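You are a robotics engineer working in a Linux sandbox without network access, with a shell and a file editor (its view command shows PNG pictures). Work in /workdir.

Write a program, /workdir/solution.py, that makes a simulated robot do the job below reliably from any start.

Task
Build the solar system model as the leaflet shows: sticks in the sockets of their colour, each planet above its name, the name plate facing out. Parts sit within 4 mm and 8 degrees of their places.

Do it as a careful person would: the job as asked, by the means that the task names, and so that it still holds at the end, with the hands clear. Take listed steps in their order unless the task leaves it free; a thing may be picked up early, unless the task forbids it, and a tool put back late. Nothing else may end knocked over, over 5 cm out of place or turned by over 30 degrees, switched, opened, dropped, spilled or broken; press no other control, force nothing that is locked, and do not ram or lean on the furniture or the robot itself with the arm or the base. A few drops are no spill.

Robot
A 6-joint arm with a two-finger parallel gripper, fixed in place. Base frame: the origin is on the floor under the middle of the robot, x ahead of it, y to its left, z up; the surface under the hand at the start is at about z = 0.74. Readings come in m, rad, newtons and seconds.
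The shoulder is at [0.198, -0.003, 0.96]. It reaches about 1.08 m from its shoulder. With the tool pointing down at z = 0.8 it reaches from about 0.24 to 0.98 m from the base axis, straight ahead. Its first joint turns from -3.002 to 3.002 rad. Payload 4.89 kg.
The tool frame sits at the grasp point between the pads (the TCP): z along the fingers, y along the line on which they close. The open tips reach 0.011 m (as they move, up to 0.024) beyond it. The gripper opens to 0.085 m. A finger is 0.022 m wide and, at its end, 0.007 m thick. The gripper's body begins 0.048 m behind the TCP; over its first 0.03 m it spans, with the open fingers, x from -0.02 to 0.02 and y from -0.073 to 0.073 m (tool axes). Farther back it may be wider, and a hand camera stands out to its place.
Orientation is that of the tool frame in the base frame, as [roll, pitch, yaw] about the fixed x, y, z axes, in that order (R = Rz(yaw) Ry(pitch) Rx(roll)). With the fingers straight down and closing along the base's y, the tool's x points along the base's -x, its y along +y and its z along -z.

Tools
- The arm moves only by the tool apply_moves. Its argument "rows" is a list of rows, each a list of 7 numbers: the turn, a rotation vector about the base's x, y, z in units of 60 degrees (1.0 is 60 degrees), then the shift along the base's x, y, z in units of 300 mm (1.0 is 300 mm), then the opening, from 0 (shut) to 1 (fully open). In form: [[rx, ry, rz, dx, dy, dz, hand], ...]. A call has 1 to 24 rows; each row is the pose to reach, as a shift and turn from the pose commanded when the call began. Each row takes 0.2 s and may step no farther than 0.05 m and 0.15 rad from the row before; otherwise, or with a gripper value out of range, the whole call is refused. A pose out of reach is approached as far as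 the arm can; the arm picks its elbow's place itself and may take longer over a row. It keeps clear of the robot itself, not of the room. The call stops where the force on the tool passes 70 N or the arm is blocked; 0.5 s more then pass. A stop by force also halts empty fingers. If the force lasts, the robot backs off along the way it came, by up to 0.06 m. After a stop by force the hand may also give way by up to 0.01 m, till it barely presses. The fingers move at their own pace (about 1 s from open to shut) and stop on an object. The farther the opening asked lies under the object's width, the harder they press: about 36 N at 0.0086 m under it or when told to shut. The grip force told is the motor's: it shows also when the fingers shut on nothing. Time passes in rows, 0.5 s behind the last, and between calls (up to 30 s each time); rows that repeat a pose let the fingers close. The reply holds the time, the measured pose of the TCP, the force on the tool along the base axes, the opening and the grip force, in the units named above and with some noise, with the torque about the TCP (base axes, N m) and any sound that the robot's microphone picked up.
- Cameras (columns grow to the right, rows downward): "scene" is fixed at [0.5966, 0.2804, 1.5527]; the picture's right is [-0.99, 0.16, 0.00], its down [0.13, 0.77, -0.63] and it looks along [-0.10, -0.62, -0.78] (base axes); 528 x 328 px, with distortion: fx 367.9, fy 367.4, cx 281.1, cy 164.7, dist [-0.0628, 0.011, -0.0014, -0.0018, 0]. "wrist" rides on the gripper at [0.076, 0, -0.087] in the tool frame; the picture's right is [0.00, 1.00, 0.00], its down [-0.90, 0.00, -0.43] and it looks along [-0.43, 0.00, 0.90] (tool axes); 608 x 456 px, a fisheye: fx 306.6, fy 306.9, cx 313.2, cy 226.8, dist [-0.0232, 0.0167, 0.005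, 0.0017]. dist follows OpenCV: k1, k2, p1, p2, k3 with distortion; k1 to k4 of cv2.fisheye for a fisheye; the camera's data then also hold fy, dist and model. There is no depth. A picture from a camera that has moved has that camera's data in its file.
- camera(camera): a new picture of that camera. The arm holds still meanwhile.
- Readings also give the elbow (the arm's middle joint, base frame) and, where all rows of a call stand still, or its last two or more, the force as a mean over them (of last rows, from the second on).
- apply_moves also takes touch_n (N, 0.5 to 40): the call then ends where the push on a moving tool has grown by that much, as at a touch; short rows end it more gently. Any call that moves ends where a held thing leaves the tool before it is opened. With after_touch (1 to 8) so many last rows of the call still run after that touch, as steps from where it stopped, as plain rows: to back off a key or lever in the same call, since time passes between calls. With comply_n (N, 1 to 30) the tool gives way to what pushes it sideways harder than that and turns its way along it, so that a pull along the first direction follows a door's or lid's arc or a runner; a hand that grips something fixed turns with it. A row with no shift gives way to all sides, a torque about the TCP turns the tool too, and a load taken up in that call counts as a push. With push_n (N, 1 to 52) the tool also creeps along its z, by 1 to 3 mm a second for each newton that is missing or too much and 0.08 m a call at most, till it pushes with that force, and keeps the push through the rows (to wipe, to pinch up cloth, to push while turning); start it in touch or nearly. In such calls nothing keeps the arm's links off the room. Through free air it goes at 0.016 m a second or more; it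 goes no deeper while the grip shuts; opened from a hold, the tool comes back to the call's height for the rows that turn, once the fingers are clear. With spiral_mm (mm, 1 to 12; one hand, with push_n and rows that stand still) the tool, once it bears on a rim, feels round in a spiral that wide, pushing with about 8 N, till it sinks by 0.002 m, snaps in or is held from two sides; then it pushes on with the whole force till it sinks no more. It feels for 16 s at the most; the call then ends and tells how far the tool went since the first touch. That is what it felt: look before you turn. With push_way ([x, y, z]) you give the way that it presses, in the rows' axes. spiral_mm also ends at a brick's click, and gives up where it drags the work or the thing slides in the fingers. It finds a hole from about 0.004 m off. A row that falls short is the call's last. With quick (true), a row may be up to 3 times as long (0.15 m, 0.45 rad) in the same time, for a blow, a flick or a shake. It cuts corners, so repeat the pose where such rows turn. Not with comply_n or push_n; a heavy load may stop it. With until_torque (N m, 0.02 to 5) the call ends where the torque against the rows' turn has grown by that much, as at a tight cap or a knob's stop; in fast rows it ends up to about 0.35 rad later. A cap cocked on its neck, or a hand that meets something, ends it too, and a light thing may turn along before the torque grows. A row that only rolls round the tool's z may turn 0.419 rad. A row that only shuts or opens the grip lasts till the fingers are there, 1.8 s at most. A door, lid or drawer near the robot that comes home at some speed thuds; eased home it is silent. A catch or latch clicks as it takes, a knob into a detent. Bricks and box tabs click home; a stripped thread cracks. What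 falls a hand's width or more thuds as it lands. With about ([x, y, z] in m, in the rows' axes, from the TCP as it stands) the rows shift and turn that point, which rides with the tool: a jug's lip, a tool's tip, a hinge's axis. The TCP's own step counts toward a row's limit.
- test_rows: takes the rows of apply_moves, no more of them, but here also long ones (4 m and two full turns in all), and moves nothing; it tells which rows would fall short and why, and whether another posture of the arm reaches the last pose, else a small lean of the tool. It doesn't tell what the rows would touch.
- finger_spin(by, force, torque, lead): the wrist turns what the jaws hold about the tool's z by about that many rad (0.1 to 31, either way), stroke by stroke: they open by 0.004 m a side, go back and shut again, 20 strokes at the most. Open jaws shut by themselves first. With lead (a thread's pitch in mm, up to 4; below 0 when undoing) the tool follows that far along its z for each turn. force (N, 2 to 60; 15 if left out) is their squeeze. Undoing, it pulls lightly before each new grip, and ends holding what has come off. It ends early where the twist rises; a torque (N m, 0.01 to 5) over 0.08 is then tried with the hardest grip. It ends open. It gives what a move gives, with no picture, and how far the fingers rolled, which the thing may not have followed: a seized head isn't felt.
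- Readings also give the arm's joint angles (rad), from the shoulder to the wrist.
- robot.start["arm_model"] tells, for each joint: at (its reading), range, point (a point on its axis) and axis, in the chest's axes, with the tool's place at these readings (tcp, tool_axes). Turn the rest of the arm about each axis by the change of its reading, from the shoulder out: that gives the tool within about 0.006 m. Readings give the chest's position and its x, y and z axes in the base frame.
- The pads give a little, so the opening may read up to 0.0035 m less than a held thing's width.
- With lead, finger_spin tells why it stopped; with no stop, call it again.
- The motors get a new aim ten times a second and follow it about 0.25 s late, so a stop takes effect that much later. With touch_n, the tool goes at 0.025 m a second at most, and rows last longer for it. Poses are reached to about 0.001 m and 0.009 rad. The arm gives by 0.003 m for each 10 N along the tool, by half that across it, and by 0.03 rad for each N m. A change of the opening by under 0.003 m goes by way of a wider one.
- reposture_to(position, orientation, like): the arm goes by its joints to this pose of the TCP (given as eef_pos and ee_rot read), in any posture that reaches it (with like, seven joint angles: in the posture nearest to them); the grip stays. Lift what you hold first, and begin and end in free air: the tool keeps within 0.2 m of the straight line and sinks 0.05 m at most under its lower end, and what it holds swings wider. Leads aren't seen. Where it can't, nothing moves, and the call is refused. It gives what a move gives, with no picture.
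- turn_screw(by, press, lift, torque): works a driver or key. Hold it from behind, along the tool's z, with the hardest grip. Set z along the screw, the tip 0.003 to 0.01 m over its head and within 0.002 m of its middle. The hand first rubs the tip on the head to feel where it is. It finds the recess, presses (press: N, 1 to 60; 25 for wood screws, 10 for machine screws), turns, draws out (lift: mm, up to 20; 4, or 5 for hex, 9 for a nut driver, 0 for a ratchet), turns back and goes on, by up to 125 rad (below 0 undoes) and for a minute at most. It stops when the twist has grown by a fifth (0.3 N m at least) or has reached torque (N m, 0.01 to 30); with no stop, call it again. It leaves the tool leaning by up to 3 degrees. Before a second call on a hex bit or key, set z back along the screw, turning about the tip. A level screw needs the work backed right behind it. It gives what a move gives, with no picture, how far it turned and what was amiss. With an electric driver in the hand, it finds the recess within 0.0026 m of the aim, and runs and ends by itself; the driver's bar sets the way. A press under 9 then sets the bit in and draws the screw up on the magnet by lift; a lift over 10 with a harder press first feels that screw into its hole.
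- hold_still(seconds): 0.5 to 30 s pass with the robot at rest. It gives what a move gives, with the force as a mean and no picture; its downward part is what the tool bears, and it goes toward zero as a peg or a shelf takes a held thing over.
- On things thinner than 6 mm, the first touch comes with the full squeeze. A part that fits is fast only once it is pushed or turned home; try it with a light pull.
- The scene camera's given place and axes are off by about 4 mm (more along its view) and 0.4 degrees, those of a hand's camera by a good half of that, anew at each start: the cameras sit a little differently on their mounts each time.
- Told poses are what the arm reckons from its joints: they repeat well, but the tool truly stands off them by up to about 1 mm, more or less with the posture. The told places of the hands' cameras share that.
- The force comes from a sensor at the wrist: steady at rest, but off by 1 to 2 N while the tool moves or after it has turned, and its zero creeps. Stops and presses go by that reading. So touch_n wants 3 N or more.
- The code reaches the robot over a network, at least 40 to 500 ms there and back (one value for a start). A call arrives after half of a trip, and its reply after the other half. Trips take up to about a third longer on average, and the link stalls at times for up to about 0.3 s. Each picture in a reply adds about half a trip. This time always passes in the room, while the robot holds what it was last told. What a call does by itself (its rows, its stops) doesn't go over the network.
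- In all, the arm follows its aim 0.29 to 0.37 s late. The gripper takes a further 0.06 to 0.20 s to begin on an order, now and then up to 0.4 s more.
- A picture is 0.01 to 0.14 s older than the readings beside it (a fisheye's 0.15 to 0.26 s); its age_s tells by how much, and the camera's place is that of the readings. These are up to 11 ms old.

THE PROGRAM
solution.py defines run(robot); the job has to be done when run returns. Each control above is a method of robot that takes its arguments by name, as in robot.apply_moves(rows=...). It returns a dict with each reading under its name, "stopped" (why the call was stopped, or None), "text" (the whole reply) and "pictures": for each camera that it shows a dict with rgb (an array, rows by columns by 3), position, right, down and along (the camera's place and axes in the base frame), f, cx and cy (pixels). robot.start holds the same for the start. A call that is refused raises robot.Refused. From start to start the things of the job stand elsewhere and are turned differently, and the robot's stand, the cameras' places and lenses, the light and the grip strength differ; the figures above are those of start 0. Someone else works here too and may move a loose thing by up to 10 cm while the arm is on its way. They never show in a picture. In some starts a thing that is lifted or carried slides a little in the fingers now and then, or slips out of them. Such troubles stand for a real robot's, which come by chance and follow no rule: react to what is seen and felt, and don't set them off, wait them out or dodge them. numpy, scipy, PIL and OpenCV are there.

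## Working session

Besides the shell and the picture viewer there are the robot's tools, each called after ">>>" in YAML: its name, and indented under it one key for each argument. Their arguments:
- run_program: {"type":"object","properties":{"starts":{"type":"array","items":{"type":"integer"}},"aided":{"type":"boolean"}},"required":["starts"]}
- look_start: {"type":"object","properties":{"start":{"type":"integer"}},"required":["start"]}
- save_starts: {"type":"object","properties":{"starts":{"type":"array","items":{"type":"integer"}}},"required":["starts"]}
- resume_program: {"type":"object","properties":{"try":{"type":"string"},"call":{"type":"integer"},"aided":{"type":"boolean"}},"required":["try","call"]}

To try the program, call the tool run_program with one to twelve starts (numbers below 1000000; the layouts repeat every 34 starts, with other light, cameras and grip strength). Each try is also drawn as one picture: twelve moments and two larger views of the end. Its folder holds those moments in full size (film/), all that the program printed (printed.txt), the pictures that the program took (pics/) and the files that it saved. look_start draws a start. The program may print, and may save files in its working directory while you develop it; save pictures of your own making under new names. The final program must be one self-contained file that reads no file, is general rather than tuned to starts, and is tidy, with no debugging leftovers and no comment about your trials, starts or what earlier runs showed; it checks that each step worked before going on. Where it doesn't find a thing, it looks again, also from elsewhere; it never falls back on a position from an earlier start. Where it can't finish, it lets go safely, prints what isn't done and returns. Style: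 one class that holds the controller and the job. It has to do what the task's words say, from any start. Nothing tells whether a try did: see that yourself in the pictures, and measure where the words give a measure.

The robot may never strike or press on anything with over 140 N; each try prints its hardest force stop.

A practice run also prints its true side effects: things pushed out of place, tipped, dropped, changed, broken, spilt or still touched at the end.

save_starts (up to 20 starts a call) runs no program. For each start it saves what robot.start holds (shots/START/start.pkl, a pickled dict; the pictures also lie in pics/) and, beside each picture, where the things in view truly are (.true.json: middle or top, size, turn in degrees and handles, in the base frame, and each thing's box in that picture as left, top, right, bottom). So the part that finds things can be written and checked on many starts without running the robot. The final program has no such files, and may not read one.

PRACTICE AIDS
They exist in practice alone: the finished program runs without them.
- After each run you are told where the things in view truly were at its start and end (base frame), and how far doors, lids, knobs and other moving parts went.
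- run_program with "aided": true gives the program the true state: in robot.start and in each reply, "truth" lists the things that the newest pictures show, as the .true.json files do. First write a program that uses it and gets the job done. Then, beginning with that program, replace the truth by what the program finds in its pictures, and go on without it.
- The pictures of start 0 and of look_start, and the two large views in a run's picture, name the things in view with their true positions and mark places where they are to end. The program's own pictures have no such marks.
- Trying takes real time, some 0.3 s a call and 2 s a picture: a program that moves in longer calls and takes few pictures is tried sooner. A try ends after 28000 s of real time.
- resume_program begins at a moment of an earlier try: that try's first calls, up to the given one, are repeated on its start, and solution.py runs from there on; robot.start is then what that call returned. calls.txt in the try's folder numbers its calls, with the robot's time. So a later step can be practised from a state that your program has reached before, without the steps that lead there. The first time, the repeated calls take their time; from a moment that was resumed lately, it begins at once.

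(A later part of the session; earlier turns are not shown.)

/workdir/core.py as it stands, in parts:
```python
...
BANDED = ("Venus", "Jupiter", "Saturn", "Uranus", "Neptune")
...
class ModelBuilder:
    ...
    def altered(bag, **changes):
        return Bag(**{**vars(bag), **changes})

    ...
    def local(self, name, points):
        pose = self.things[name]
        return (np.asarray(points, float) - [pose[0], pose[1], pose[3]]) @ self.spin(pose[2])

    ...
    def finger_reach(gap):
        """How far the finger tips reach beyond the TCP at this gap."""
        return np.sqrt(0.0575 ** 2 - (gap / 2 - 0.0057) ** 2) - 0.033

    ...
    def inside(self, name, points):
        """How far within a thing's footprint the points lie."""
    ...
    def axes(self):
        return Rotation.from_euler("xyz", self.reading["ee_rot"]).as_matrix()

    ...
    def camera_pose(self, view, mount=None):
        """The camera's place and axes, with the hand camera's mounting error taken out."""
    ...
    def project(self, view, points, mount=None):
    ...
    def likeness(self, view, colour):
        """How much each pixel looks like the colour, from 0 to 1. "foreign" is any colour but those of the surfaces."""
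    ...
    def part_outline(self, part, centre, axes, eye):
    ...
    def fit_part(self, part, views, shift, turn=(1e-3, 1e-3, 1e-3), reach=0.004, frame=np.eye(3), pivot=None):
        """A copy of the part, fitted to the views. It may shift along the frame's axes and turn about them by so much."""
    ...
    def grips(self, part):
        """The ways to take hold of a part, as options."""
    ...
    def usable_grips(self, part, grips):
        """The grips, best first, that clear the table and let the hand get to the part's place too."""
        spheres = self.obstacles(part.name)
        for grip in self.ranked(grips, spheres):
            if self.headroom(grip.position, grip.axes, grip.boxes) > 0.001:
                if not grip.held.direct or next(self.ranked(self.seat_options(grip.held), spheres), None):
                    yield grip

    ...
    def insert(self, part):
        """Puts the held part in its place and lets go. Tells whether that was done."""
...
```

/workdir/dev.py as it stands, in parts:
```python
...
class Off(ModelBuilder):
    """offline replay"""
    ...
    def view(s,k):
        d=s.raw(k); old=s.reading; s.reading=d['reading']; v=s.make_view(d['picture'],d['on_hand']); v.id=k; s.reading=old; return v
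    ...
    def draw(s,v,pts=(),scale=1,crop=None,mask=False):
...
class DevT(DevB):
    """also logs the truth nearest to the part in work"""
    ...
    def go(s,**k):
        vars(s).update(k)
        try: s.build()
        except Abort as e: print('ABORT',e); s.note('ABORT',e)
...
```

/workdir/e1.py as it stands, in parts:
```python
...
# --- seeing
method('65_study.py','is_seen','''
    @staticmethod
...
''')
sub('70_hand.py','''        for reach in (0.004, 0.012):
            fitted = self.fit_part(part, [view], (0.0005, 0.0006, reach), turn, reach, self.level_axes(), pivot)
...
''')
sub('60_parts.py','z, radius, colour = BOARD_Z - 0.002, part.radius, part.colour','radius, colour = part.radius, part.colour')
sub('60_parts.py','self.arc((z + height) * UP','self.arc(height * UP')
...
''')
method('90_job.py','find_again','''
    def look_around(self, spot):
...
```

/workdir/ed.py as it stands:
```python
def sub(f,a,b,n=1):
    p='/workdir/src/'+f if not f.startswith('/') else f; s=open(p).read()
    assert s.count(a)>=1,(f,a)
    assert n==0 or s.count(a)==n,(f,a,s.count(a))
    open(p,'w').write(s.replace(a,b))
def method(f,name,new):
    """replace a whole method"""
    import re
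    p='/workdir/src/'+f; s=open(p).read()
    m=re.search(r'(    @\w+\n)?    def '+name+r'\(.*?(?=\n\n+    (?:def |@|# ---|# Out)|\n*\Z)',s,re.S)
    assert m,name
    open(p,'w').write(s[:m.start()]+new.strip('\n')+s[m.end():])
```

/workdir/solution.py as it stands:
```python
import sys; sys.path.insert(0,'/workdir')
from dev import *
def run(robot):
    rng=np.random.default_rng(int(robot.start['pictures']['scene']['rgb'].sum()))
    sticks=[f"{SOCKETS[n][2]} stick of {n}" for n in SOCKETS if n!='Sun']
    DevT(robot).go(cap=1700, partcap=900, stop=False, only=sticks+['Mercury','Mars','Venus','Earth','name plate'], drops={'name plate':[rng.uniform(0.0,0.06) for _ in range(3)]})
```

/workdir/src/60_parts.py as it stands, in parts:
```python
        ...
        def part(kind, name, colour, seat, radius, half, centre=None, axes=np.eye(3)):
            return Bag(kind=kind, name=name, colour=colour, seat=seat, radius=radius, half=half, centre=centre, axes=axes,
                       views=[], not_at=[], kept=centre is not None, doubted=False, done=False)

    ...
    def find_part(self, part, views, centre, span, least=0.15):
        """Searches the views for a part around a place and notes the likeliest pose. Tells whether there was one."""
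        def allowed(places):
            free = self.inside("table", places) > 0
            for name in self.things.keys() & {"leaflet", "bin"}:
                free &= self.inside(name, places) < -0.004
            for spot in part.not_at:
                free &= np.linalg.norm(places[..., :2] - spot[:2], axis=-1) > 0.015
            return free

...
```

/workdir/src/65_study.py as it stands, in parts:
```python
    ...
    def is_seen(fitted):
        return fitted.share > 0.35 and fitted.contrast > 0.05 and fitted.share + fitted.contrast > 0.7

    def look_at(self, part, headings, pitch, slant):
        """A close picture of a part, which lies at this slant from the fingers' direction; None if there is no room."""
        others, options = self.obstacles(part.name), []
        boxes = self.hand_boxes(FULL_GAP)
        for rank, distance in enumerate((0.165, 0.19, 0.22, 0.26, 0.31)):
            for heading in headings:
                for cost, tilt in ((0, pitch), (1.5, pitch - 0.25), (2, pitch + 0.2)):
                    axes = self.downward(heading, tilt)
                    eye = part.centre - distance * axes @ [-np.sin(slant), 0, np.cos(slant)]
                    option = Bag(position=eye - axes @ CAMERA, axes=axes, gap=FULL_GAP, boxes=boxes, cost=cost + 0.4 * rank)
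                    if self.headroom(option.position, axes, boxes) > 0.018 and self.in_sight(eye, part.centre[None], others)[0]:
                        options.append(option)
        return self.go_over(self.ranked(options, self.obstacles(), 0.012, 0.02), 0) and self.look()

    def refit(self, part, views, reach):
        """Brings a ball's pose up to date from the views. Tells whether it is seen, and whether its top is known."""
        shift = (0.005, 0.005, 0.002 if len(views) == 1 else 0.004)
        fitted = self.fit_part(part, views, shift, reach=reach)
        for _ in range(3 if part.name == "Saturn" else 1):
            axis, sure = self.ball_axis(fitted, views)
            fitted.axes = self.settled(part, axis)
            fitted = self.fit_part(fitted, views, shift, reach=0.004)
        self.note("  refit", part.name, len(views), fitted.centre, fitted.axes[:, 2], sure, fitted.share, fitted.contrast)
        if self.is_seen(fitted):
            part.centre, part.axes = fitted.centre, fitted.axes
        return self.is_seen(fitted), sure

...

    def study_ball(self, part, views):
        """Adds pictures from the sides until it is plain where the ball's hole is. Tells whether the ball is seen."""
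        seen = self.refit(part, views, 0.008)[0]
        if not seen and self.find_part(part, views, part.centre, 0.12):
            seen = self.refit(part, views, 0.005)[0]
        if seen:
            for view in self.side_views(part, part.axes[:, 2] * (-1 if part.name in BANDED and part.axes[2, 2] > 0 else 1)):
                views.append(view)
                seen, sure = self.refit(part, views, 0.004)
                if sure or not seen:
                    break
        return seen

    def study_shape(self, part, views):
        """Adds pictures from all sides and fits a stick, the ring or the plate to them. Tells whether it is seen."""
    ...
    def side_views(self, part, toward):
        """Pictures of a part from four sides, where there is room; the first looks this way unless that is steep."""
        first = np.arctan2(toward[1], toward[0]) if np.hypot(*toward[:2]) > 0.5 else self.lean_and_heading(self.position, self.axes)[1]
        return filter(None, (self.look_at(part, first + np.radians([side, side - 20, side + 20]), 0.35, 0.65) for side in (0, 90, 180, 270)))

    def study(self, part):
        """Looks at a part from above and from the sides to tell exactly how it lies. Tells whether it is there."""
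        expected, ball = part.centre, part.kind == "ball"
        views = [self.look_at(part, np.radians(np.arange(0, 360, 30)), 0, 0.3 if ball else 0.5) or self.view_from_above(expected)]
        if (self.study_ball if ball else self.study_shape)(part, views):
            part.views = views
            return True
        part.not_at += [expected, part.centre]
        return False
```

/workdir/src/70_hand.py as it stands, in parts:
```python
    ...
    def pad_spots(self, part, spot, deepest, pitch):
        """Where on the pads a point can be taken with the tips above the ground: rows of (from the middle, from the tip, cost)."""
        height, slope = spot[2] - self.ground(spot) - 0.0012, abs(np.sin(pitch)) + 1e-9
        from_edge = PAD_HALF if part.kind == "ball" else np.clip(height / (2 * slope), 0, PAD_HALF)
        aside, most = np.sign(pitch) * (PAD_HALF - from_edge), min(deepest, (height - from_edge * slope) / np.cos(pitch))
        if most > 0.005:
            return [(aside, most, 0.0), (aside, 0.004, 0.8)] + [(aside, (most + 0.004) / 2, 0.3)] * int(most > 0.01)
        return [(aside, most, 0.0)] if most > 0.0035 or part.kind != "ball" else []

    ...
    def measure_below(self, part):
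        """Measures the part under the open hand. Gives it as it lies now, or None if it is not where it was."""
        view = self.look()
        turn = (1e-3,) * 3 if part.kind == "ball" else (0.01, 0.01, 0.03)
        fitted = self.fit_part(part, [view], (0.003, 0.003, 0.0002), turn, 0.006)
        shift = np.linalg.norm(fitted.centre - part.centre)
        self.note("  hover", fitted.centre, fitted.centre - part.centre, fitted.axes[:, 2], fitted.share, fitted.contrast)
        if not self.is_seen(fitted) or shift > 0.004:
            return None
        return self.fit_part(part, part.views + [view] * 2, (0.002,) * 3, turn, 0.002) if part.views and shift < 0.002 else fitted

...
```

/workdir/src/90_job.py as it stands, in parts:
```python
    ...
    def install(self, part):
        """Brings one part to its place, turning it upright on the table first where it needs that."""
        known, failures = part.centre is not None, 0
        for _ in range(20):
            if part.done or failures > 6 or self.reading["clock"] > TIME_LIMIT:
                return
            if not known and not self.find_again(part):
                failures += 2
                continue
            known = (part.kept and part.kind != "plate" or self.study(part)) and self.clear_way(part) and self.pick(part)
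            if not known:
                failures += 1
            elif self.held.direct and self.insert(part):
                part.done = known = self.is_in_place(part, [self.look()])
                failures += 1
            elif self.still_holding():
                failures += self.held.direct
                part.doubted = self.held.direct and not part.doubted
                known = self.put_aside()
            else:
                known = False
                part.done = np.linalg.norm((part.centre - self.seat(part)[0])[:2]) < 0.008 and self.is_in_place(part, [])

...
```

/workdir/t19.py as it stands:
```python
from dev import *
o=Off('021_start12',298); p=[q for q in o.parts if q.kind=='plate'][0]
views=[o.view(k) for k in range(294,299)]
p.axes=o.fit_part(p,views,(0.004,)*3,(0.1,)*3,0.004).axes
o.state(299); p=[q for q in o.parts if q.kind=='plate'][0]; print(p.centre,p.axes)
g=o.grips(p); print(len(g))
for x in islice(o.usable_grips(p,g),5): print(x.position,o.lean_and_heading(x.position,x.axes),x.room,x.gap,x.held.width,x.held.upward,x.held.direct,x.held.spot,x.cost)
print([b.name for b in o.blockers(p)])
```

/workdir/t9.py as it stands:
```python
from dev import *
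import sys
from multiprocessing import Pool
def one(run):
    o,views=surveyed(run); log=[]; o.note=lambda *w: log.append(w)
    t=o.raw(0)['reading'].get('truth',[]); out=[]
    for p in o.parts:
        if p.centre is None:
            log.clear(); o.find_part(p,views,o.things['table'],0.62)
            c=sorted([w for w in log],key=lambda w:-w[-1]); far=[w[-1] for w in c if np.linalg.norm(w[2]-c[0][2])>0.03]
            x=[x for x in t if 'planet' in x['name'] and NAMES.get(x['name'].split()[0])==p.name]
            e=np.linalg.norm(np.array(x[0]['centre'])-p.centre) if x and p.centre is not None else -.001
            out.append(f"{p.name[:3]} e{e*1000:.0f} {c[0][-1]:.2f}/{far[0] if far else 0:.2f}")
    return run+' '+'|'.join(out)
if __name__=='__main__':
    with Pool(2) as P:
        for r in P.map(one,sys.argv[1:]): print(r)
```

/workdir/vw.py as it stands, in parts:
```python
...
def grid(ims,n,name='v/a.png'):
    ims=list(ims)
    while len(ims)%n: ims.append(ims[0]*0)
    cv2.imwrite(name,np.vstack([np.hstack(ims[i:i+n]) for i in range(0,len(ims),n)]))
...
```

```bash
cd /workdir && awk '/=== install Mercury/{n++} n==1' runs/022_start58/log.txt | grep -v "\] find \|unreachable\|marks\|at grip\|  base \|  over \|hover\|shut" | sed 's/array//; s/np.float64//' | cut -c1-190 | head -70; grep "candidate Mercury" runs/022_start58/log.txt | head -4
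```

```text
[732s v81] === install Mercury
[739s v82]   refit Mercury 1 [ 0.2656 -0.6339  0.7493] [ 0.3025  0.1138 -0.9463] True 0.4583 0.2076
[739s v82]    candidate Mercury [ 0.3328 -0.6049  0.7507] 0.1866 0.3721 0.0591 0.0914
[739s v82]    candidate Mercury [ 0.2738 -0.6313  0.7504] 0.1814 0.3783 0.1006 0.1067
[739s v82]    candidate Mercury [ 0.3837 -0.5538  0.7505] 0.1727 0.3466 0.0892 0.0908
[778s v90]    candidate Mercury [ 0.3821 -0.5513  0.7504] 0.1258 0.4637 0.0622 0.0871
[778s v90]    candidate Mercury [0.9378 0.1685 0.7505] 0.2971 0.3182 0.2497 0.1740
[778s v90]    candidate Mercury [ 0.5752 -0.4776  0.7509] 0.2869 0.4402 0.3194 0.2669
[778s v90]    candidate Mercury [1.0024 0.1331 0.7507] 0.1859 0.4098 0.0487 0.0961
[778s v90]    candidate Mercury [ 0.0734 -0.3427  0.7502] 0.1791 0.3018 0.2340 0.1246
[786s v91]   refit Mercury 1 [ 0.5754 -0.4749  0.751 ] [0. 0. 1.] False 0.4584 0.4349
[790s v92]   refit Mercury 2 [ 0.5762 -0.4726  0.7458] [0. 0. 1.] False 0.4160 0.2230
[837s v100]    candidate Mercury [ 0.774  -0.5045  0.7507] 0.1930 0.4046 0.0540 0.0999
[837s v100]    candidate Mercury [0.9438 0.1708 0.7507] 0.2752 0.5455 0.3013 0.3145
[837s v100]    candidate Mercury [ 0.074  -0.3423  0.7506] 0.2355 0.3828 0.3917 0.2401
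[837s v100]    candidate Mercury [ 0.6746 -0.8573  0.7501] 0.2177 0.2471 0.0608 0.0688
[837s v100]    candidate Mercury [ 0.1016 -0.3144  0.7506] 0.2036 0.4951 0.3984 0.2981
[843s v101]   refit Mercury 1 [0.9363 0.1714 0.7504] [0. 0. 1.] False 0.4282 0.0237
[863s v106]    candidate Mercury [ 0.6892 -0.8637  0.7507] 0.2607 0.5014 0.2962 0.2792
[863s v106]    candidate Mercury [ 0.0797 -0.3371  0.7506] 0.2531 0.3370 0.2065 0.1549
[863s v106]    candidate Mercury [ 0.7119 -0.8363  0.7507] 0.2281 0.4938 0.2876 0.2546
[863s v106]    candidate Mercury [ 0.633  -0.899   0.7504] 0.2027 0.3205 0.1826 0.1235
[863s v106]    candidate Mercury [0.9214 0.1714 0.7501] 0.2052 0.2398 -0.0097 0.0492
[863s v106]    candidate Mercury [1.0022 0.1331 0.7506] 0.1294 0.5209 0.0073 0.0712
[863s v106]    candidate Mercury [ 0.6892 -0.8637  0.7507] 0.2607 0.5014 0.2962 0.2792
[863s v106]    candidate Mercury [ 0.0797 -0.3371  0.7506] 0.2531 0.3370 0.2065 0.1549
[863s v106]    candidate Mercury [ 0.7119 -0.8363  0.7507] 0.2281 0.4938 0.2876 0.2546
[863s v106]    candidate Mercury [ 0.633  -0.899   0.7504] 0.2027 0.3205 0.1826 0.1235
[870s v107]   refit Mercury 1 [ 0.6896 -0.8648  0.7509] [0. 0. 1.] False 0.6292 0.0040
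[870s v107]    candidate Mercury [ 0.646  -0.9075  0.7506] 0.2712 0.5208 0.2748 0.2844
[870s v107]    candidate Mercury [ 0.7345 -0.814   0.7506] 0.2542 0.5549 0.3053 0.3105
[870s v107]    candidate Mercury [ 0.718  -0.8359  0.7507] 0.2284 0.6294 0.2194 0.2818
[870s v107]    candidate Mercury [ 0.6515 -0.8943  0.7507] 0.1796 0.3812 0.2806 0.1754
[870s v107]   refit Mercury 1 [ 0.7347 -0.8143  0.7505] [0. 0. 1.] False 0.5625 0.2999
[874s v108]   refit Mercury 2 [ 0.7328 -0.8189  0.7524] [-0.829   0.358   0.4297] False 0.3974 0.1055
[897s v113]    candidate Mercury [ 0.0742 -0.3422  0.7506] 0.3021 0.3817 0.3400 0.2451
[897s v113]    candidate Mercury [ 0.1015 -0.3141  0.7506] 0.2853 0.4514 0.3435 0.2838
[897s v113]    candidate Mercury [ 0.7109 -0.8417  0.7508] 0.2403 0.5897 0.3244 0.3330
[897s v113]    candidate Mercury [1.0025 0.1328 0.7506] 0.2293 0.4417 0.1151 0.1521
[897s v113]    candidate Mercury [ 0.7113 -0.8427  0.7508] 0.2446 0.7211 0.3061 0.3972
[897s v113]    candidate Mercury [ 0.6311 -0.9103  0.7505] 0.2315 0.3735 0.2428 0.1771
[897s v113]    candidate Mercury [ 0.6391 -0.8941  0.7505] 0.1378 0.4067 0.1665 0.1238
[897s v113]    candidate Mercury [ 0.7847 -0.769   0.751 ] 0.1337 0.4695 0.1516 0.1339
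[897s v113]    candidate Mercury [ 0.0742 -0.3422  0.7506] 0.3021 0.3817 0.3400 0.2451
[897s v113]    candidate Mercury [ 0.1015 -0.3141  0.7506] 0.2853 0.4514 0.3435 0.2838
[897s v113]    candidate Mercury [ 0.7109 -0.8417  0.7508] 0.2403 0.5897 0.3244 0.3330
[897s v113]    candidate Mercury [1.0025 0.1328 0.7506] 0.2293 0.4417 0.1151 0.1521
[906s v114]   refit Mercury 1 [ 0.7152 -0.8387  0.7511] [0. 0. 1.] False 0.5431 -0.0623
[906s v114]    candidate Mercury [ 0.6681 -0.8875  0.7509] 0.3099 0.5945 0.2219 0.3161
[906s v114]    candidate Mercury [ 0.6512 -0.9027  0.7507] 0.2640 0.5833 0.2454 0.2971
[906s v114]    candidate Mercury [ 0.7498 -0.8042  0.7507] 0.2347 0.5566 0.2370 0.2626
[906s v114]    candidate Mercury [ 0.7271 -0.8261  0.7506] 0.2300 0.5225 0.3288 0.2920
[906s v114]   refit Mercury 1 [ 0.6641 -0.891   0.751 ] [0. 0. 1.] False 0.5417 0.2108
[910s v115]   refit Mercury 2 [ 0.6655 -0.8943  0.7452] [0. 0. 1.] False 0.4388 0.1285
[932s v120]    candidate Mercury [ 0.1024 -0.3142  0.7506] 0.2929 0.4992 0.3856 0.3387
[932s v120]    candidate Mercury [ 0.6406 -0.911   0.7509] 0.2771 0.4192 0.2265 0.2111
[932s v120]    candidate Mercury [ 0.0747 -0.343   0.7506] 0.2614 0.4906 0.3133 0.2819
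[932s v120]    candidate Mercury [0.9205 0.1748 0.7502] 0.1790 0.2787 -0.0503 0.0499
[932s v120]    candidate Mercury [ 0.6405 -0.9109  0.7509] 0.2770 0.4403 0.2282 0.2224
[932s v120]    candidate Mercury [ 0.4819 -0.9648  0.75  ] 0.1836 0.3846 0.5130 0.2679
[932s v120]    candidate Mercury [ 0.7164 -0.8324  0.7507] 0.1835 0.4581 0.2333 0.1909
[932s v120]    candidate Mercury [ 0.7835 -0.7718  0.7513] 0.1666 0.5385 0.1549 0.1731
[932s v120]    candidate Mercury [ 0.1024 -0.3142  0.7506] 0.2929 0.4992 0.3856 0.3387
[932s v120]    candidate Mercury [ 0.6406 -0.911   0.7509] 0.2771 0.4192 0.2265 0.2111
[932s v120]    candidate Mercury [ 0.0747 -0.343   0.7506] 0.2614 0.4906 0.3133 0.2819
[932s v120]    candidate Mercury [0.9205 0.1748 0.7502] 0.1790 0.2787 -0.0503 0.0499
[944s v121]   refit Mercury 1 [ 0.1039 -0.3104  0.7501] [0. 0. 1.] False 0.3804 0.0189
[988s v129]    candidate Mercury [ 1.1611 -0.027   0.7507] 0.2655 0.4341 0.1507 0.1807
[988s v129]    candidate Mercury [ 0.6363 -0.8971  0.7502] 0.2117 0.3693 0.1888 0.1479
[988s v129]    candidate Mercury [ 0.7189 -0.8292  0.7507] 0.1967 0.5148 0.2463 0.2281
[62s v13]    candidate Mercury [ 0.2661 -0.6338  0.7498] 0.3976 0.8264 0.3867 0.6481
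[62s v13]    candidate Mercury [ 0.5743 -0.4783  0.7507] 0.3466 0.3725 0.2867 0.2359
[62s v13]    candidate Mercury [ 0.0728 -0.344   0.7506] 0.3123 0.4161 0.3546 0.2775
[62s v13]    candidate Mercury [1.0011 0.1351 0.7507] 0.2851 0.4608 0.2366 0.2404
```

```bash
cd /workdir && cat > t20.py <<'E'
from dev import *
import vw
o=Off('022_start58',82); p=[q for q in o.parts if q.name=='Mercury'][0]; ims=[]
for k in (82,83,84,85):
    v=o.view(k); f=o.fit_part(p,[v],(0.005,0.005,0.002),reach=0.008); print(f.centre,f.share,f.contrast,v.grain)
    ims.append(o.draw(v,[o.part_outline(f,f.centre,f.axes,o.camera_pose(v)[0])[::3]],3,(p.centre,300)))
    w=o.altered(v,lens={**v.lens,'rgb':np.repeat((o.likeness(v,'grey')*255).astype('u1')[...,None],3,2)}); ims.append(o.draw(w,[],3,(p.centre,300)))
    u=o.project(v,p.centre).astype(int); print((v.chroma-o.tint)[u[1],u[0]-30:u[0]+31:4].T.round(2))
vw.grid(ims,4); print(o.tint)
E
python3 t20.py; awk '/=== install name plate/{n++} n==1' runs/022_start44/log.txt | grep "hover\|shut\|at grip\|ground\|reply" | cut -c1-170 | head -24
```

```text
[ 0.2658 -0.6337  0.7499] 0.46618373195330304 0.2094215945204875 1.7058029
[[ 0.01  0.02  0.03  0.09  0.08  0.08  0.08  0.08  0.08  0.14  0.12  0.11  0.07  0.04  0.03  0.04]
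 [-0.06 -0.03 -0.03 -0.01 -0.01  0.    0.02  0.01 -0.07 -0.17 -0.17 -0.09 -0.03 -0.09 -0.08 -0.07]]
[ 0.2661 -0.6333  0.7495] 0.605244812866052 0.2908508535474539 2.1068954
[[ 0.01  0.01  0.02  0.01  0.02  0.06  0.08  0.1   0.16  0.14  0.06  0.01  0.03  0.03  0.03  0.04]
 [-0.01 -0.02 -0.01 -0.02 -0.   -0.01  0.01 -0.02 -0.11 -0.14 -0.07 -0.07 -0.06 -0.05 -0.05 -0.05]]
[ 0.2659 -0.6337  0.7498] 0.7769000753760338 0.3555360237757365 1.9993714
[[ 0.01  0.01  0.01  0.02  0.01  0.09  0.28  0.27  0.14  0.08  0.05  0.02  0.03  0.01  0.02  0.02]
 [-0.02 -0.02 -0.03 -0.02 -0.02 -0.09 -0.37 -0.35 -0.04  0.04  0.   -0.02 -0.02 -0.03 -0.03 -0.03]]
[ 0.2662 -0.6335  0.7497] 0.8958333333333334 0.25347441838433343 2.1682696
[[ 0.02  0.02  0.01  0.02  0.02  0.06  0.1   0.24  0.3   0.26  0.1   0.02  0.01  0.01  0.    0.01]
 [-0.03 -0.02 -0.04 -0.03 -0.03  0.01 -0.05 -0.28 -0.42 -0.41 -0.06 -0.01 -0.01 -0.01 -0.02 -0.01]]
[-0.0918 -0.039 ]
[712s v81]   hover [ 0.6346 -0.1694  0.7644] [ 0.0003  0.0001 -0.    ] [0.0013 0.0041 1.    ] 1.0000 0.7197
[716s v81]   at grip [ 0.0002 -0.     -0.0005] [-0.2, -0.1, 0.5]
[718s v81]   shut 0.0049 [-0.1, -0.1, 0.5]
[823s v98]   hover [ 0.5025 -0.2894  0.7546] [ 0.0001 -0.0004  0.    ] [ 0.8762 -0.4427  0.1904] 0.9167 0.5897
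[828s v98]   at grip [-0.0001  0.0002 -0.0002] [0.2, -0.2, 0.3]
[830s v98]   shut 0.0699 [0.6, -0.1, 0.2]
[912s v112]   hover [ 0.7284 -0.1159  0.7582] [ 0.0007 -0.0007 -0.    ] [-0.9385 -0.2471  0.2412] 0.6833 0.5684
[917s v112]   at grip [-0.0003  0.0001  0.0006] [0.5, -0.1, 0.1]
[919s v112]   shut 0.0000 [0.2, 0.0, 5.9]
[1000s v126]   hover [ 0.7317 -0.1122  0.7568] [ 0.0003 -0.0007  0.    ] [-0.9547 -0.2141  0.2065] 0.8329 0.5318
[1005s v126]   at grip [ 0.0004  0.0002 -0.0001] [0.4, -0.3, 0.3]
[1007s v126]   shut 0.0000 [-0.3, -0.7, 0.8]
[1088s v140]   hover [ 0.7351 -0.1169  0.7572] [ 0.001  -0.0006  0.    ] [-0.9579 -0.1993  0.2067] 0.7333 0.6052
[1093s v140]   at grip [ 0.0002  0.0001 -0.0001] [-0.2, -0.6, 0.2]
[1095s v140]   shut 0.0000 [-0.1, 0.2, 2.3]
[1176s v154]   hover [ 0.7387 -0.1237  0.7575] [ 0.0009 -0.0006  0.    ] [-0.9607 -0.1784  0.2126] 0.9500 0.6776
[1181s v154]   at grip [ 0.0003 -0.0011 -0.    ] [0.3, 0.1, 0.5]
[1183s v154]   shut 0.0000 [-0.2, 0.1, 0.2]
[1268s v168]   hover [ 0.7503 -0.1204  0.7477] [-0.0004  0.0001 -0.    ] [ 0.9418  0.3009 -0.1499] 0.9500 0.5615
[1275s v168]   at grip [-0.0002 -0.0001 -0.0026] [-0.2, 0.1, 0.1]
[1277s v168]   shut 0.0339 [0.2, -0.2, 2.4]
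[1364s v182]   hover [ 0.7532 -0.1193  0.7471] [-0.0004 -0.0002 -0.    ] [ 0.9101  0.3862 -0.1505] 0.8833 0.4971
[1371s v182]   at grip [-0.0005 -0.0002 -0.0028] [0.2, 0.1, -0.1]
[1373s v182]   shut 0.0339 [0.3, 0.2, 1.9]
```

View /workdir/v/a.png

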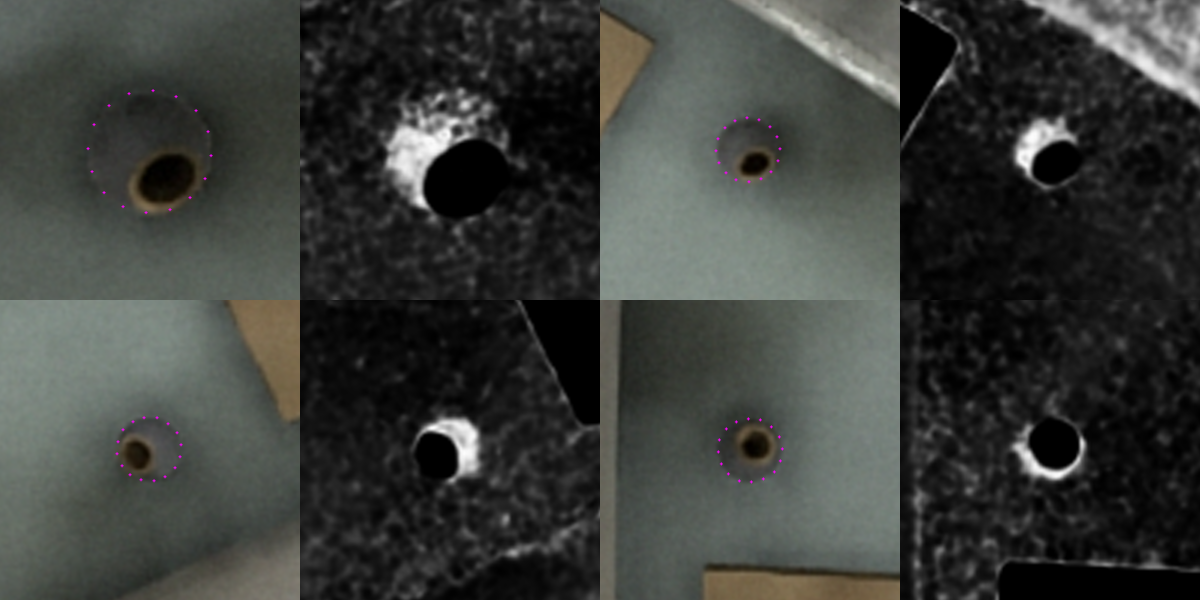

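```bash
cd /workdir && cat > t21.py <<'E'
from dev import *
import vw
o=Off('022_start44',126); p=[q for q in o.parts if q.kind=='plate'][0]; ims=[]; print(p.centre,p.axes,o.local('rack',p.centre))
g=next(o.usable_grips(p,o.grips(p))); print(g.position,g.axes,g.held.spot,g.held.centre,g.held.axes,o.finger_reach(0.07),o.finger_reach(0.082))
for k in (121,122,123,124,125,126):
    v=o.view(k)
    ims.append(o.draw(v,[o.part_outline(p,p.centre,p.axes,o.camera_pose(v)[0])[::2]],2,(p.centre,400)))
vw.grid(ims,3)
E
python3 t21.py; grep -n "1000\.\|100[0-9]\.[0-9]" runs/022_start44/calls.txt | head -12 | cut -c1-300
```

```text
[ 0.7314 -0.1114  0.7568] [[ 0.2786  0.1099 -0.9541]
 [-0.8984  0.3811 -0.2184]
 [ 0.3396  0.918   0.2049]] [-0.1073 -0.0457  0.7571]
[ 0.7068 -0.1093  0.7827] [[ 0.5369  0.2786  0.7963]
 [ 0.4389 -0.8984  0.0184]
 [ 0.7205  0.3396 -0.6046]] [-0.011  -0.      0.0263] [-0.0064 -0.      0.0352] [[-0.      0.8877 -0.4605]
 [ 1.      0.      0.    ]
 [ 0.     -0.4605 -0.8877]] 0.016474842091713647 0.012388985448013708
584:584 1000.1 s apply_moves
585:585 1000.3 s camera
586:586 1001.6 s apply_moves
587:587 1004.6 s apply_moves
588:588 1006.7 s apply_moves
589:589 1008.9 s apply_moves
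```

View /workdir/v/a.png

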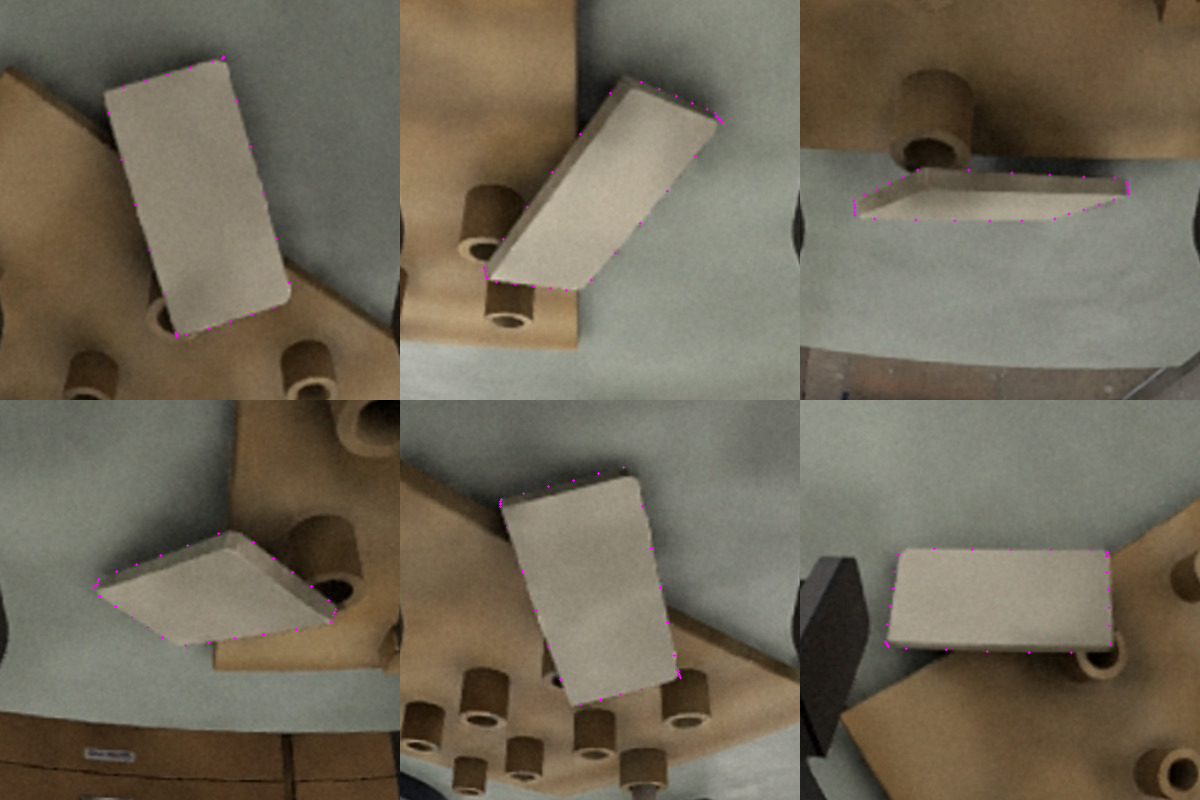

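```bash
cd /workdir && cat > e2.py <<'E'
from ed import *
sub('70_hand.py','''if most > 0.0035 or part.kind != "ball" else []''','''if most > (0.0035 if part.kind == "ball" else 0.0003) else []''')
sub('65_study.py','''    def look_at(self, part''','''    def is_glimpsed(self, fitted):
        """Whether a fit at least hints at the part, as it may in the hand's shadow."""
        return self.is_seen(fitted) or fitted.share > 0.25 and fitted.contrast > 0.12

    def look_at(self, part''')
sub('65_study.py','''"""Brings a ball's pose up to date from the views. Tells whether it is seen, and whether its top is known."""''','''"""Brings a ball's pose up to date from the views. Gives the fit, and whether the ball's top is known."""''')
sub('65_study.py','''        if self.is_seen(fitted):
            part.centre, part.axes = fitted.centre, fitted.axes
        return self.is_seen(fitted), sure''','''        if self.is_glimpsed(fitted):
            part.centre, part.axes = fitted.centre, fitted.axes
        return fitted, sure''')
method('65_study.py','study_ball','''
    def study_ball(self, part, views):
        """Adds pictures from the sides until it is plain where the ball's hole is. Tells whether the ball is seen."""
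        fitted = self.refit(part, views, 0.008)[0]
        if not self.is_glimpsed(fitted) and self.find_part(part, views, part.centre, 0.12):
            fitted = self.refit(part, views, 0.005)[0]
        if self.is_glimpsed(fitted):
            for view in self.side_views(part, part.axes[:, 2] * (-1 if part.name in BANDED and part.axes[2, 2] > 0 else 1)):
                views.append(view)
                fitted, sure = self.refit(part, views, 0.004)
                if sure and self.is_seen(fitted) or not self.is_glimpsed(fitted):
                    break
        return self.is_seen(fitted)
''')
sub('65_study.py','''part.not_at += [expected, part.centre]''','''part.not_at = part.not_at[-4:] + [expected, part.centre]''')
sub('70_hand.py','''        if not self.is_seen(fitted) or shift > 0.004:''','''        if not (self.is_glimpsed if part.views else self.is_seen)(fitted) or shift > 0.004:''')
sub('60_parts.py','''self.inside("table", places) > 0
''','''self.inside("table", places) > 0.015
''')
sub('90_job.py','''        for _ in range(20):
            if part.done or failures > 6 or''','''        for _ in range(24):
            if part.done or failures > 8 or''')
sub('/workdir/t9.py','''out.append(f"{p.name[:3]} e''','''
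            if p.name=='Mercury': out.append(str([o.local('table',w[2])[:2].round(2).tolist() for w in c[:3]]))
            out.append(f"{p.name[:3]} e''')
E
python3 e2.py && ./mk.sh && python3 t19.py | head -6 && python3 t9.py $(cd runs; ls -d 013_* 018_* 019_* 020_start47 021* 022*) 2>&1 | cut -d'|' -f1-3 | cut -c1-220
```

```text
[ 0.5196 -0.1876  0.7528] [[-0.6746  0.1409  0.7246]
 [-0.7153 -0.3675 -0.5944]
 [ 0.1825 -0.9193  0.3487]]
352
[ 0.5115 -0.1846  0.7748] (array([-0.3614, -0.1595,  0.    ]), np.float64(-2.2892898400423096)) 0.004907154518644355 0.046 0.034 [ 0.0215  0.     -0.9998] False [0.0068 0.     0.0226] 9.238949807600974
[ 0.5118 -0.1839  0.7752] (array([-0.4273, -0.0994,  0.    ]), np.float64(-2.3051821331178366)) 0.005400794271412792 0.046 0.034 [-0.0657  0.     -0.9978] False [0.0081 0.     0.0226] 9.459181893196757
013_start10 Mar e2 1.16/0.06|[[0.36, -0.3], [0.51, 0.37], [0.17, 0.04]]|Mer e1 1.00/0.51
013_start24 Mar e1 1.81/0.00|[[0.46, -0.06], [0.13, 0.04], [0.41, 0.39]]|Mer e1 0.45/0.25
013_start26 Mar e0 1.74/0.09|[[0.39, -0.25], [0.28, 0.4], [0.32, 0.39]]|Mer e2 0.55/0.30
013_start28 Mar e1 1.91/0.08|[[0.24, -0.34], [0.32, 0.39], [0.12, -0.02]]|Mer e1 1.04/0.27
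013_start4 Mar e2 0.95/0.09|[[0.3, -0.16], [0.08, 0.01], [-0.58, -0.16]]|Mer e1 0.96/0.26
013_start6 Mar e1 1.61/0.08|[[0.43, -0.1], [0.16, 0.05], [-0.57, -0.14]]|Mer e1 1.08/0.35
013_start9 Mar e1 1.90/0.00|[[0.42, -0.11], [-0.21, 0.11], [-0.21, 0.14]]|Mer e1 1.10/0.36
018_start1 Mar e1 1.71/0.00|[[0.45, -0.29], [0.18, 0.04], [0.24, 0.38]]|Mer e1 1.01/0.26
018_start3 Mar e2 1.40/0.07|[[0.26, -0.12], [0.09, 0.02], [0.38, 0.38]]|Mer e2 0.75/0.44
019_start41 Mar e1 1.53/0.09|[[0.23, -0.19], [0.11, 0.02], [0.32, 0.4]]|Mer e1 1.01/0.32
019_start46 Mar e2 1.78/0.07|[[0.3, -0.16], [0.03, 0.19], [-0.57, -0.14]]|Mer e3 0.79/0.12
020_start47 Mar e1 1.80/0.00|[[0.44, -0.13], [0.18, 0.06], [0.24, 0.4]]|Mer e2 1.37/0.17
021_start12 Mar e-1 1.71/0.09|[[0.31, -0.16], [-0.52, 0.31], [-0.49, 0.27]]|Mer e-1 0.56/0.33
021_start50 Mar e-1 1.72/0.12|[[0.35, -0.23], [-0.57, -0.17], [0.11, 0.03]]|Mer e-1 0.89/0.07
022_start44 Mar e-1 1.23/0.09|[[0.35, -0.3], [0.47, 0.37], [0.18, 0.03]]|Mer e-1 0.83/0.16
022_start58 Mar e-1 1.78/0.00|[[0.46, -0.06], [0.13, 0.05], [-0.29, 0.06]]|Mer e-1 0.64/0.24
```

```bash
cd /workdir && cat > natsol.py <<'E'
import sys; sys.path.insert(0,'/workdir')
from dev import *
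def run(robot):
    DevT(robot).go(cap=2600, partcap=900, stop=False)
E
cp natsol.py solution.py; cat > sm.sh <<'E'
#!/bin/bash
# one-line summaries: time per part and unusual events
for r in "$@"; do python3 - $r <<'P'
import re,sys
L=open(f'/workdir/runs/{sys.argv[1]}/log.txt').read().split('\n'); out=[]; cur=None
for l in L:
    m=re.match(r'\[(\d+)s v(-?\d+)\] (.*)',l)
    if not m: continue
    t,w=int(m.group(1)),m.group(3)
    if w.startswith('=== install'): cur=dict(t=t,n=w[12:],g=0,sd=0,touch=0,ev=[],chk=0)
    elif cur is not None:
        if w.startswith('grip'): cur['g']+=1
        elif w.startswith('set down'): cur['sd']+=1
        elif w.startswith('  touch'): cur['touch']+=1
        elif w.startswith('check'): cur['chk']+=1
        elif w.startswith('find rack'): cur['ev'].append('look')
        elif w.split()[0] in('lost','DROP','nudge','clear','ABORT'): cur['ev'].append(w.split()[0])
        elif w.startswith('   reply') and 'touch' not in w and 'push' not in w.lower() and 'click' not in w: cur['ev'].append('R:'+w[11:50])
        elif w.startswith('=== end'):
            ok='True' in w
            if not ok or cur['g']!=1 or cur['touch']!=1 or cur['ev'] or cur['chk']!=1: out.append(f"  {cur['n']}@{cur['t']} {t-cur['t']}s {'ok' if ok else 'FAIL'} grips{cur['g']} down{cur['sd']} touch{cur['touch']} chk{cur['chk']} {' '.join(cur['ev'])}")
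            cur=None
print(sys.argv[1],t,'s'); print('\n'.join(out))
P
done
E
chmod +x sm.sh; ./sm.sh 021_start50 018_start3
```

```text
021_start50 1703 s
  Mercury@353 171s ok grips3 down1 touch1 chk1 DROP lost look
  Venus@562 167s ok grips4 down2 touch1 chk1 DROP lost look
  Saturn@729 93s ok grips2 down0 touch1 chk1 look
  Jupiter@822 97s ok grips2 down0 touch1 chk1 DROP lost look
  Uranus@953 127s ok grips3 down1 touch1 chk1 DROP lost look
  ring@1080 107s ok grips2 down0 touch1 chk1 DROP lost look
  white stick of Sun@1187 122s ok grips2 down0 touch1 chk4 DROP lost look
  Sun@1309 203s ok grips4 down2 touch1 chk1 DROP lost look
  name plate@1512 164s ok grips2 down0 touch1 chk4 DROP lost look
018_start3 1241 s
  yellow stick of Earth@115 74s ok grips2 down1 touch1 chk1 
  Earth@475 108s ok grips3 down2 touch1 chk1 
  Jupiter@659 224s ok grips6 down3 touch1 chk2 R:heard: thud', 'stopped in row 16: the h lost look
  Neptune@883 123s ok grips3 down1 touch1 chk1 R:stopped in row 10: the held thing left  lost look
  Sun@1107 66s ok grips1 down0 touch2 chk1 
```

>>> run_program:
  starts: [58,117,107,110]

```text
start 58: the program ran to its end; ended at 1423 s after 755 calls; force stops 0; side effects: none; picture: runs/023_start58/film.png
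truly, at the start (base frame, m): starry model base middle [0.46, -0.177, 0.759], turned -141.0 degrees; red stick middle [0.672, -0.023, 0.773], turned -142.0 degrees; grey planet middle [0.266, -0.634, 0.75], turned -142.0 degrees; yellow stick middle [0.745, -0.035, 0.783], turned -142.0 degrees; cream planet middle [0.281, -0.417, 0.761], turned 71.0 degrees; yellow stick middle [0.75, 0.039, 0.783], turned -142.0 degrees; blue planet middle [0.154, -0.55, 0.754], turned -150.0 degrees; red stick middle [0.667, -0.097, 0.773], turned -142.0 degrees; red planet middle [0.115, -0.46, 0.751], turned -8.0 degrees; green stick middle [0.784, -0.004, 0.793], turned -142.0 degrees; brown planet middle [0.505, -0.403, 0.763], turned -146.0 degrees; planet ring middle [0.206, -0.341, 0.758], turned -135.0 degrees; green stick middle [0.633, -0.054, 0.793], turned -142.0 degrees; yellow planet middle [0.485, -0.508, 0.758], turned -54.0 degrees; blue stick middle [0.711, 0.008, 0.803], turned -142.0 degrees; teal planet middle [0.356, -0.341, 0.765], turned 32.0 degrees
truly, at the end (base frame, m): starry model base middle [0.46, -0.177, 0.759], turned -141.0 degrees; grey planet middle [0.445, -0.125, 0.806], turned -76.0 degrees; yellow stick middle [0.431, -0.231, 0.793], turned -142.0 degrees; cream planet middle [0.431, -0.231, 0.829], turned 72.0 degrees; yellow stick middle [0.527, -0.156, 0.793], turned -142.0 degrees; blue planet middle [0.526, -0.156, 0.83], turned -146.0 degrees; red planet middle [0.39, -0.139, 0.807], turned -9.0 degrees; green stick middle [0.486, -0.262, 0.803], turned -142.0 degrees; brown planet middle [0.486, -0.261, 0.859], turned -148.0 degrees; planet ring middle [0.506, -0.089, 0.853], turned -135.0 degrees; green stick middle [0.507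, -0.089, 0.803], turned -142.0 degrees; yellow planet middle [0.507, -0.089, 0.854], turned 141.0 degrees; blue stick middle [0.563, -0.232, 0.813], turned -162.0 degrees; teal planet middle [0.357, -0.208, 0.873], turned 31.0 degrees; blue stick middle [0.356, -0.208, 0.813], turned -142.0 degrees; purple planet middle [0.563, -0.232, 0.872], turned -105.0 degrees
The model is complete.

start 117: the program ran to its end; ended at 2165 s after 1433 calls; force stops 0; side effects: none; picture: runs/023_start117/film.png
truly, at the start (base frame, m): starry model base middle [0.594, -0.307, 0.759], turned -133.0 degrees; red stick middle [0.72, -0.082, 0.773], turned -140.0 degrees; grey planet middle [0.5, -0.42, 0.75], turned -85.0 degrees; yellow stick middle [0.794, -0.092, 0.783], turned -140.0 degrees; cream planet middle [0.301, -0.346, 0.761], turned -66.0 degrees; yellow stick middle [0.797, -0.018, 0.783], turned -140.0 degrees; blue planet middle [0.449, -0.557, 0.762], turned -90.0 degrees; red stick middle [0.717, -0.156, 0.773], turned -140.0 degrees; red planet middle [0.324, -0.702, 0.751], turned 158.0 degrees; green stick middle [0.832, -0.06, 0.793], turned -140.0 degrees; brown planet middle [0.389, -0.43, 0.771], turned 25.0 degrees; planet ring middle [0.272, -0.419, 0.758], turned -133.0 degrees; green stick middle [0.682, -0.114, 0.793], turned -140.0 degrees; yellow planet middle [0.396, -0.659, 0.767], turned -156.0 degrees; blue stick middle [0.759, -0.05, 0.803], turned -140.0 degrees; teal planet middle [0.237, -0.484, 0.765], turned -15.0 degrees
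truly, at the end (base frame, m): starry model base middle [0.594, -0.307, 0.759], turned -133.0 degrees; grey planet middle [0.572, -0.258, 0.806], turned -3.0 degrees; cream planet middle [0.573, -0.365, 0.829], turned -65.0 degrees; yellow stick middle [0.658, -0.277, 0.793], turned -135.0 degrees; blue planet middle [0.658, -0.278, 0.83], turned -83.0 degrees; red planet middle [0.519, -0.279, 0.807], turned 158.0 degrees; green stick middle [0.632, -0.388, 0.803], turned -140.0 degrees; brown planet middle [0.633, -0.387, 0.859], turned 24.0 degrees; planet ring middle [0.629, -0.214, 0.853], turned -130.0 degrees; green stick middle [0.629, -0.214, 0.803], turned -140.0 degrees; yellow planet middle [0.629, -0.214, 0.854], turned -155.0 degrees; blue stick middle [0.704, -0.347, 0.813], turned 160.0 degrees; teal planet middle [0.496, -0.352, 0.873], turned -15.0 degrees; blue stick middle [0.496, -0.352, 0.813], turned 64.0 degrees; purple planet middle [0.704, -0.347, 0.872], turned -18.0 degrees; white post middle [0.594, -0.307, 0.823], turned -29.0 degrees
Not done: Sun

start 107: the program ran to its end; ended at 2080 s after 1198 calls; force stops 0; side effects: solar jupiter on the floor; picture: runs/023_start107/film.png
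truly, at the start (base frame, m): starry model base middle [0.408, 0.173, 0.759], turned -90.0 degrees; red stick middle [0.423, 0.405, 0.773], turned -89.0 degrees; grey planet middle [0.503, -0.303, 0.75], turned -177.0 degrees; yellow stick middle [0.477, 0.456, 0.783], turned -89.0 degrees; cream planet middle [0.498, -0.179, 0.761], turned -175.0 degrees; yellow stick middle [0.421, 0.505, 0.783], turned -89.0 degrees; blue planet middle [0.408, -0.027, 0.762], turned 39.0 degrees; red stick middle [0.479, 0.356, 0.773], turned -89.0 degrees; red planet middle [0.568, -0.176, 0.759], turned 31.0 degrees; green stick middle [0.476, 0.506, 0.793], turned -89.0 degrees; brown planet middle [0.532, -0.319, 0.763], turned -85.0 degrees; planet ring middle [0.337, -0.145, 0.758], turned -90.0 degrees; green stick middle [0.424, 0.355, 0.793], turned -89.0 degrees; yellow planet middle [0.551, -0.104, 0.766], turned -23.0 degrees; blue stick middle [0.422, 0.455, 0.803], turned -89.0 degrees; teal planet middle [0.516, -0.03, 0.765], turned -108.0 degrees
truly, at the end (base frame, m): starry model base middle [0.408, 0.173, 0.759], turned -90.0 degrees; grey planet middle [0.359, 0.194, 0.806], turned -166.0 degrees; yellow stick middle [0.431, 0.116, 0.793], turned -89.0 degrees; cream planet middle [0.431, 0.116, 0.829], turned -176.0 degrees; yellow stick middle [0.436, 0.237, 0.793], turned -89.0 degrees; blue planet middle [0.436, 0.237, 0.83], turned 39.0 degrees; red planet middle [0.334, 0.143, 0.807], turned 31.0 degrees; green stick middle [0.491, 0.138, 0.803], turned -88.0 degrees; planet ring middle [0.372, 0.265, 0.853], turned -89.0 degrees; green stick middle [0.371, 0.265, 0.803], turned -89.0 degrees; yellow planet middle [0.371, 0.265, 0.854], turned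 -30.0 degrees; blue stick middle [0.517, 0.217, 0.813], turned -88.0 degrees; teal planet middle [0.366, 0.074, 0.873], turned -108.0 degrees; blue stick middle [0.366, 0.074, 0.813], turned -104.0 degrees; purple planet middle [0.517, 0.216, 0.872], turned 158.0 degrees; white post middle [0.408, 0.173, 0.823], turned -89.0 degrees
Not done: Jupiter

start 110: the program ran to its end; ended at 1728 s after 945 calls; force stops 0; side effects: none; picture: runs/023_start110/film.png
truly, at the start (base frame, m): starry model base middle [0.549, -0.406, 0.759], turned -137.0 degrees; red stick middle [0.699, -0.216, 0.773], turned -138.0 degrees; grey planet middle [0.417, -0.487, 0.75], turned -158.0 degrees; yellow stick middle [0.773, -0.224, 0.783], turned -138.0 degrees; cream planet middle [0.332, -0.378, 0.753], turned 82.0 degrees; yellow stick middle [0.773, -0.15, 0.783], turned -138.0 degrees; blue planet middle [0.223, -0.59, 0.762], turned 80.0 degrees; red stick middle [0.698, -0.29, 0.773], turned -138.0 degrees; red planet middle [0.194, -0.688, 0.751], turned -126.0 degrees; green stick middle [0.81, -0.191, 0.793], turned -138.0 degrees; brown planet middle [0.305, -0.576, 0.771], turned -146.0 degrees; planet ring middle [0.242, -0.518, 0.758], turned -135.0 degrees; green stick middle [0.661, -0.249, 0.793], turned -138.0 degrees; yellow planet middle [0.533, -0.716, 0.758], turned -18.0 degrees; blue stick middle [0.736, -0.183, 0.803], turned -138.0 degrees; teal planet middle [0.149, -0.534, 0.757], turned 23.0 degrees
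truly, at the end (base frame, m): starry model base middle [0.549, -0.406, 0.759], turned -137.0 degrees; grey planet middle [0.53, -0.356, 0.806], turned -41.0 degrees; cream planet middle [0.524, -0.462, 0.829], turned 82.0 degrees; yellow stick middle [0.615, -0.38, 0.793], turned -138.0 degrees; blue planet middle [0.614, -0.38, 0.83], turned 81.0 degrees; red planet middle [0.476, -0.373, 0.807], turned -129.0 degrees; green stick middle [0.582, -0.49, 0.803], turned -139.0 degrees; brown planet middle [0.582, -0.491, 0.859], turned 177.0 degrees; planet ring middle [0.59, -0.315, 0.853], turned -135.0 degrees; green stick middle [0.589, -0.315, 0.803], turned -138.0 degrees; yellow planet middle [0.59, -0.315, 0.854], turned 4.0 degrees; blue stick middle [0.656, -0.454, 0.813], turned -139.0 degrees; teal planet middle [0.448, -0.443, 0.873], turned 30.0 degrees; blue stick middle [0.448, -0.444, 0.813], turned -139.0 degrees; purple planet middle [0.656, -0.453, 0.872], turned -154.0 degrees; white post middle [0.549, -0.406, 0.823], turned -138.0 degrees
The model is complete.
```

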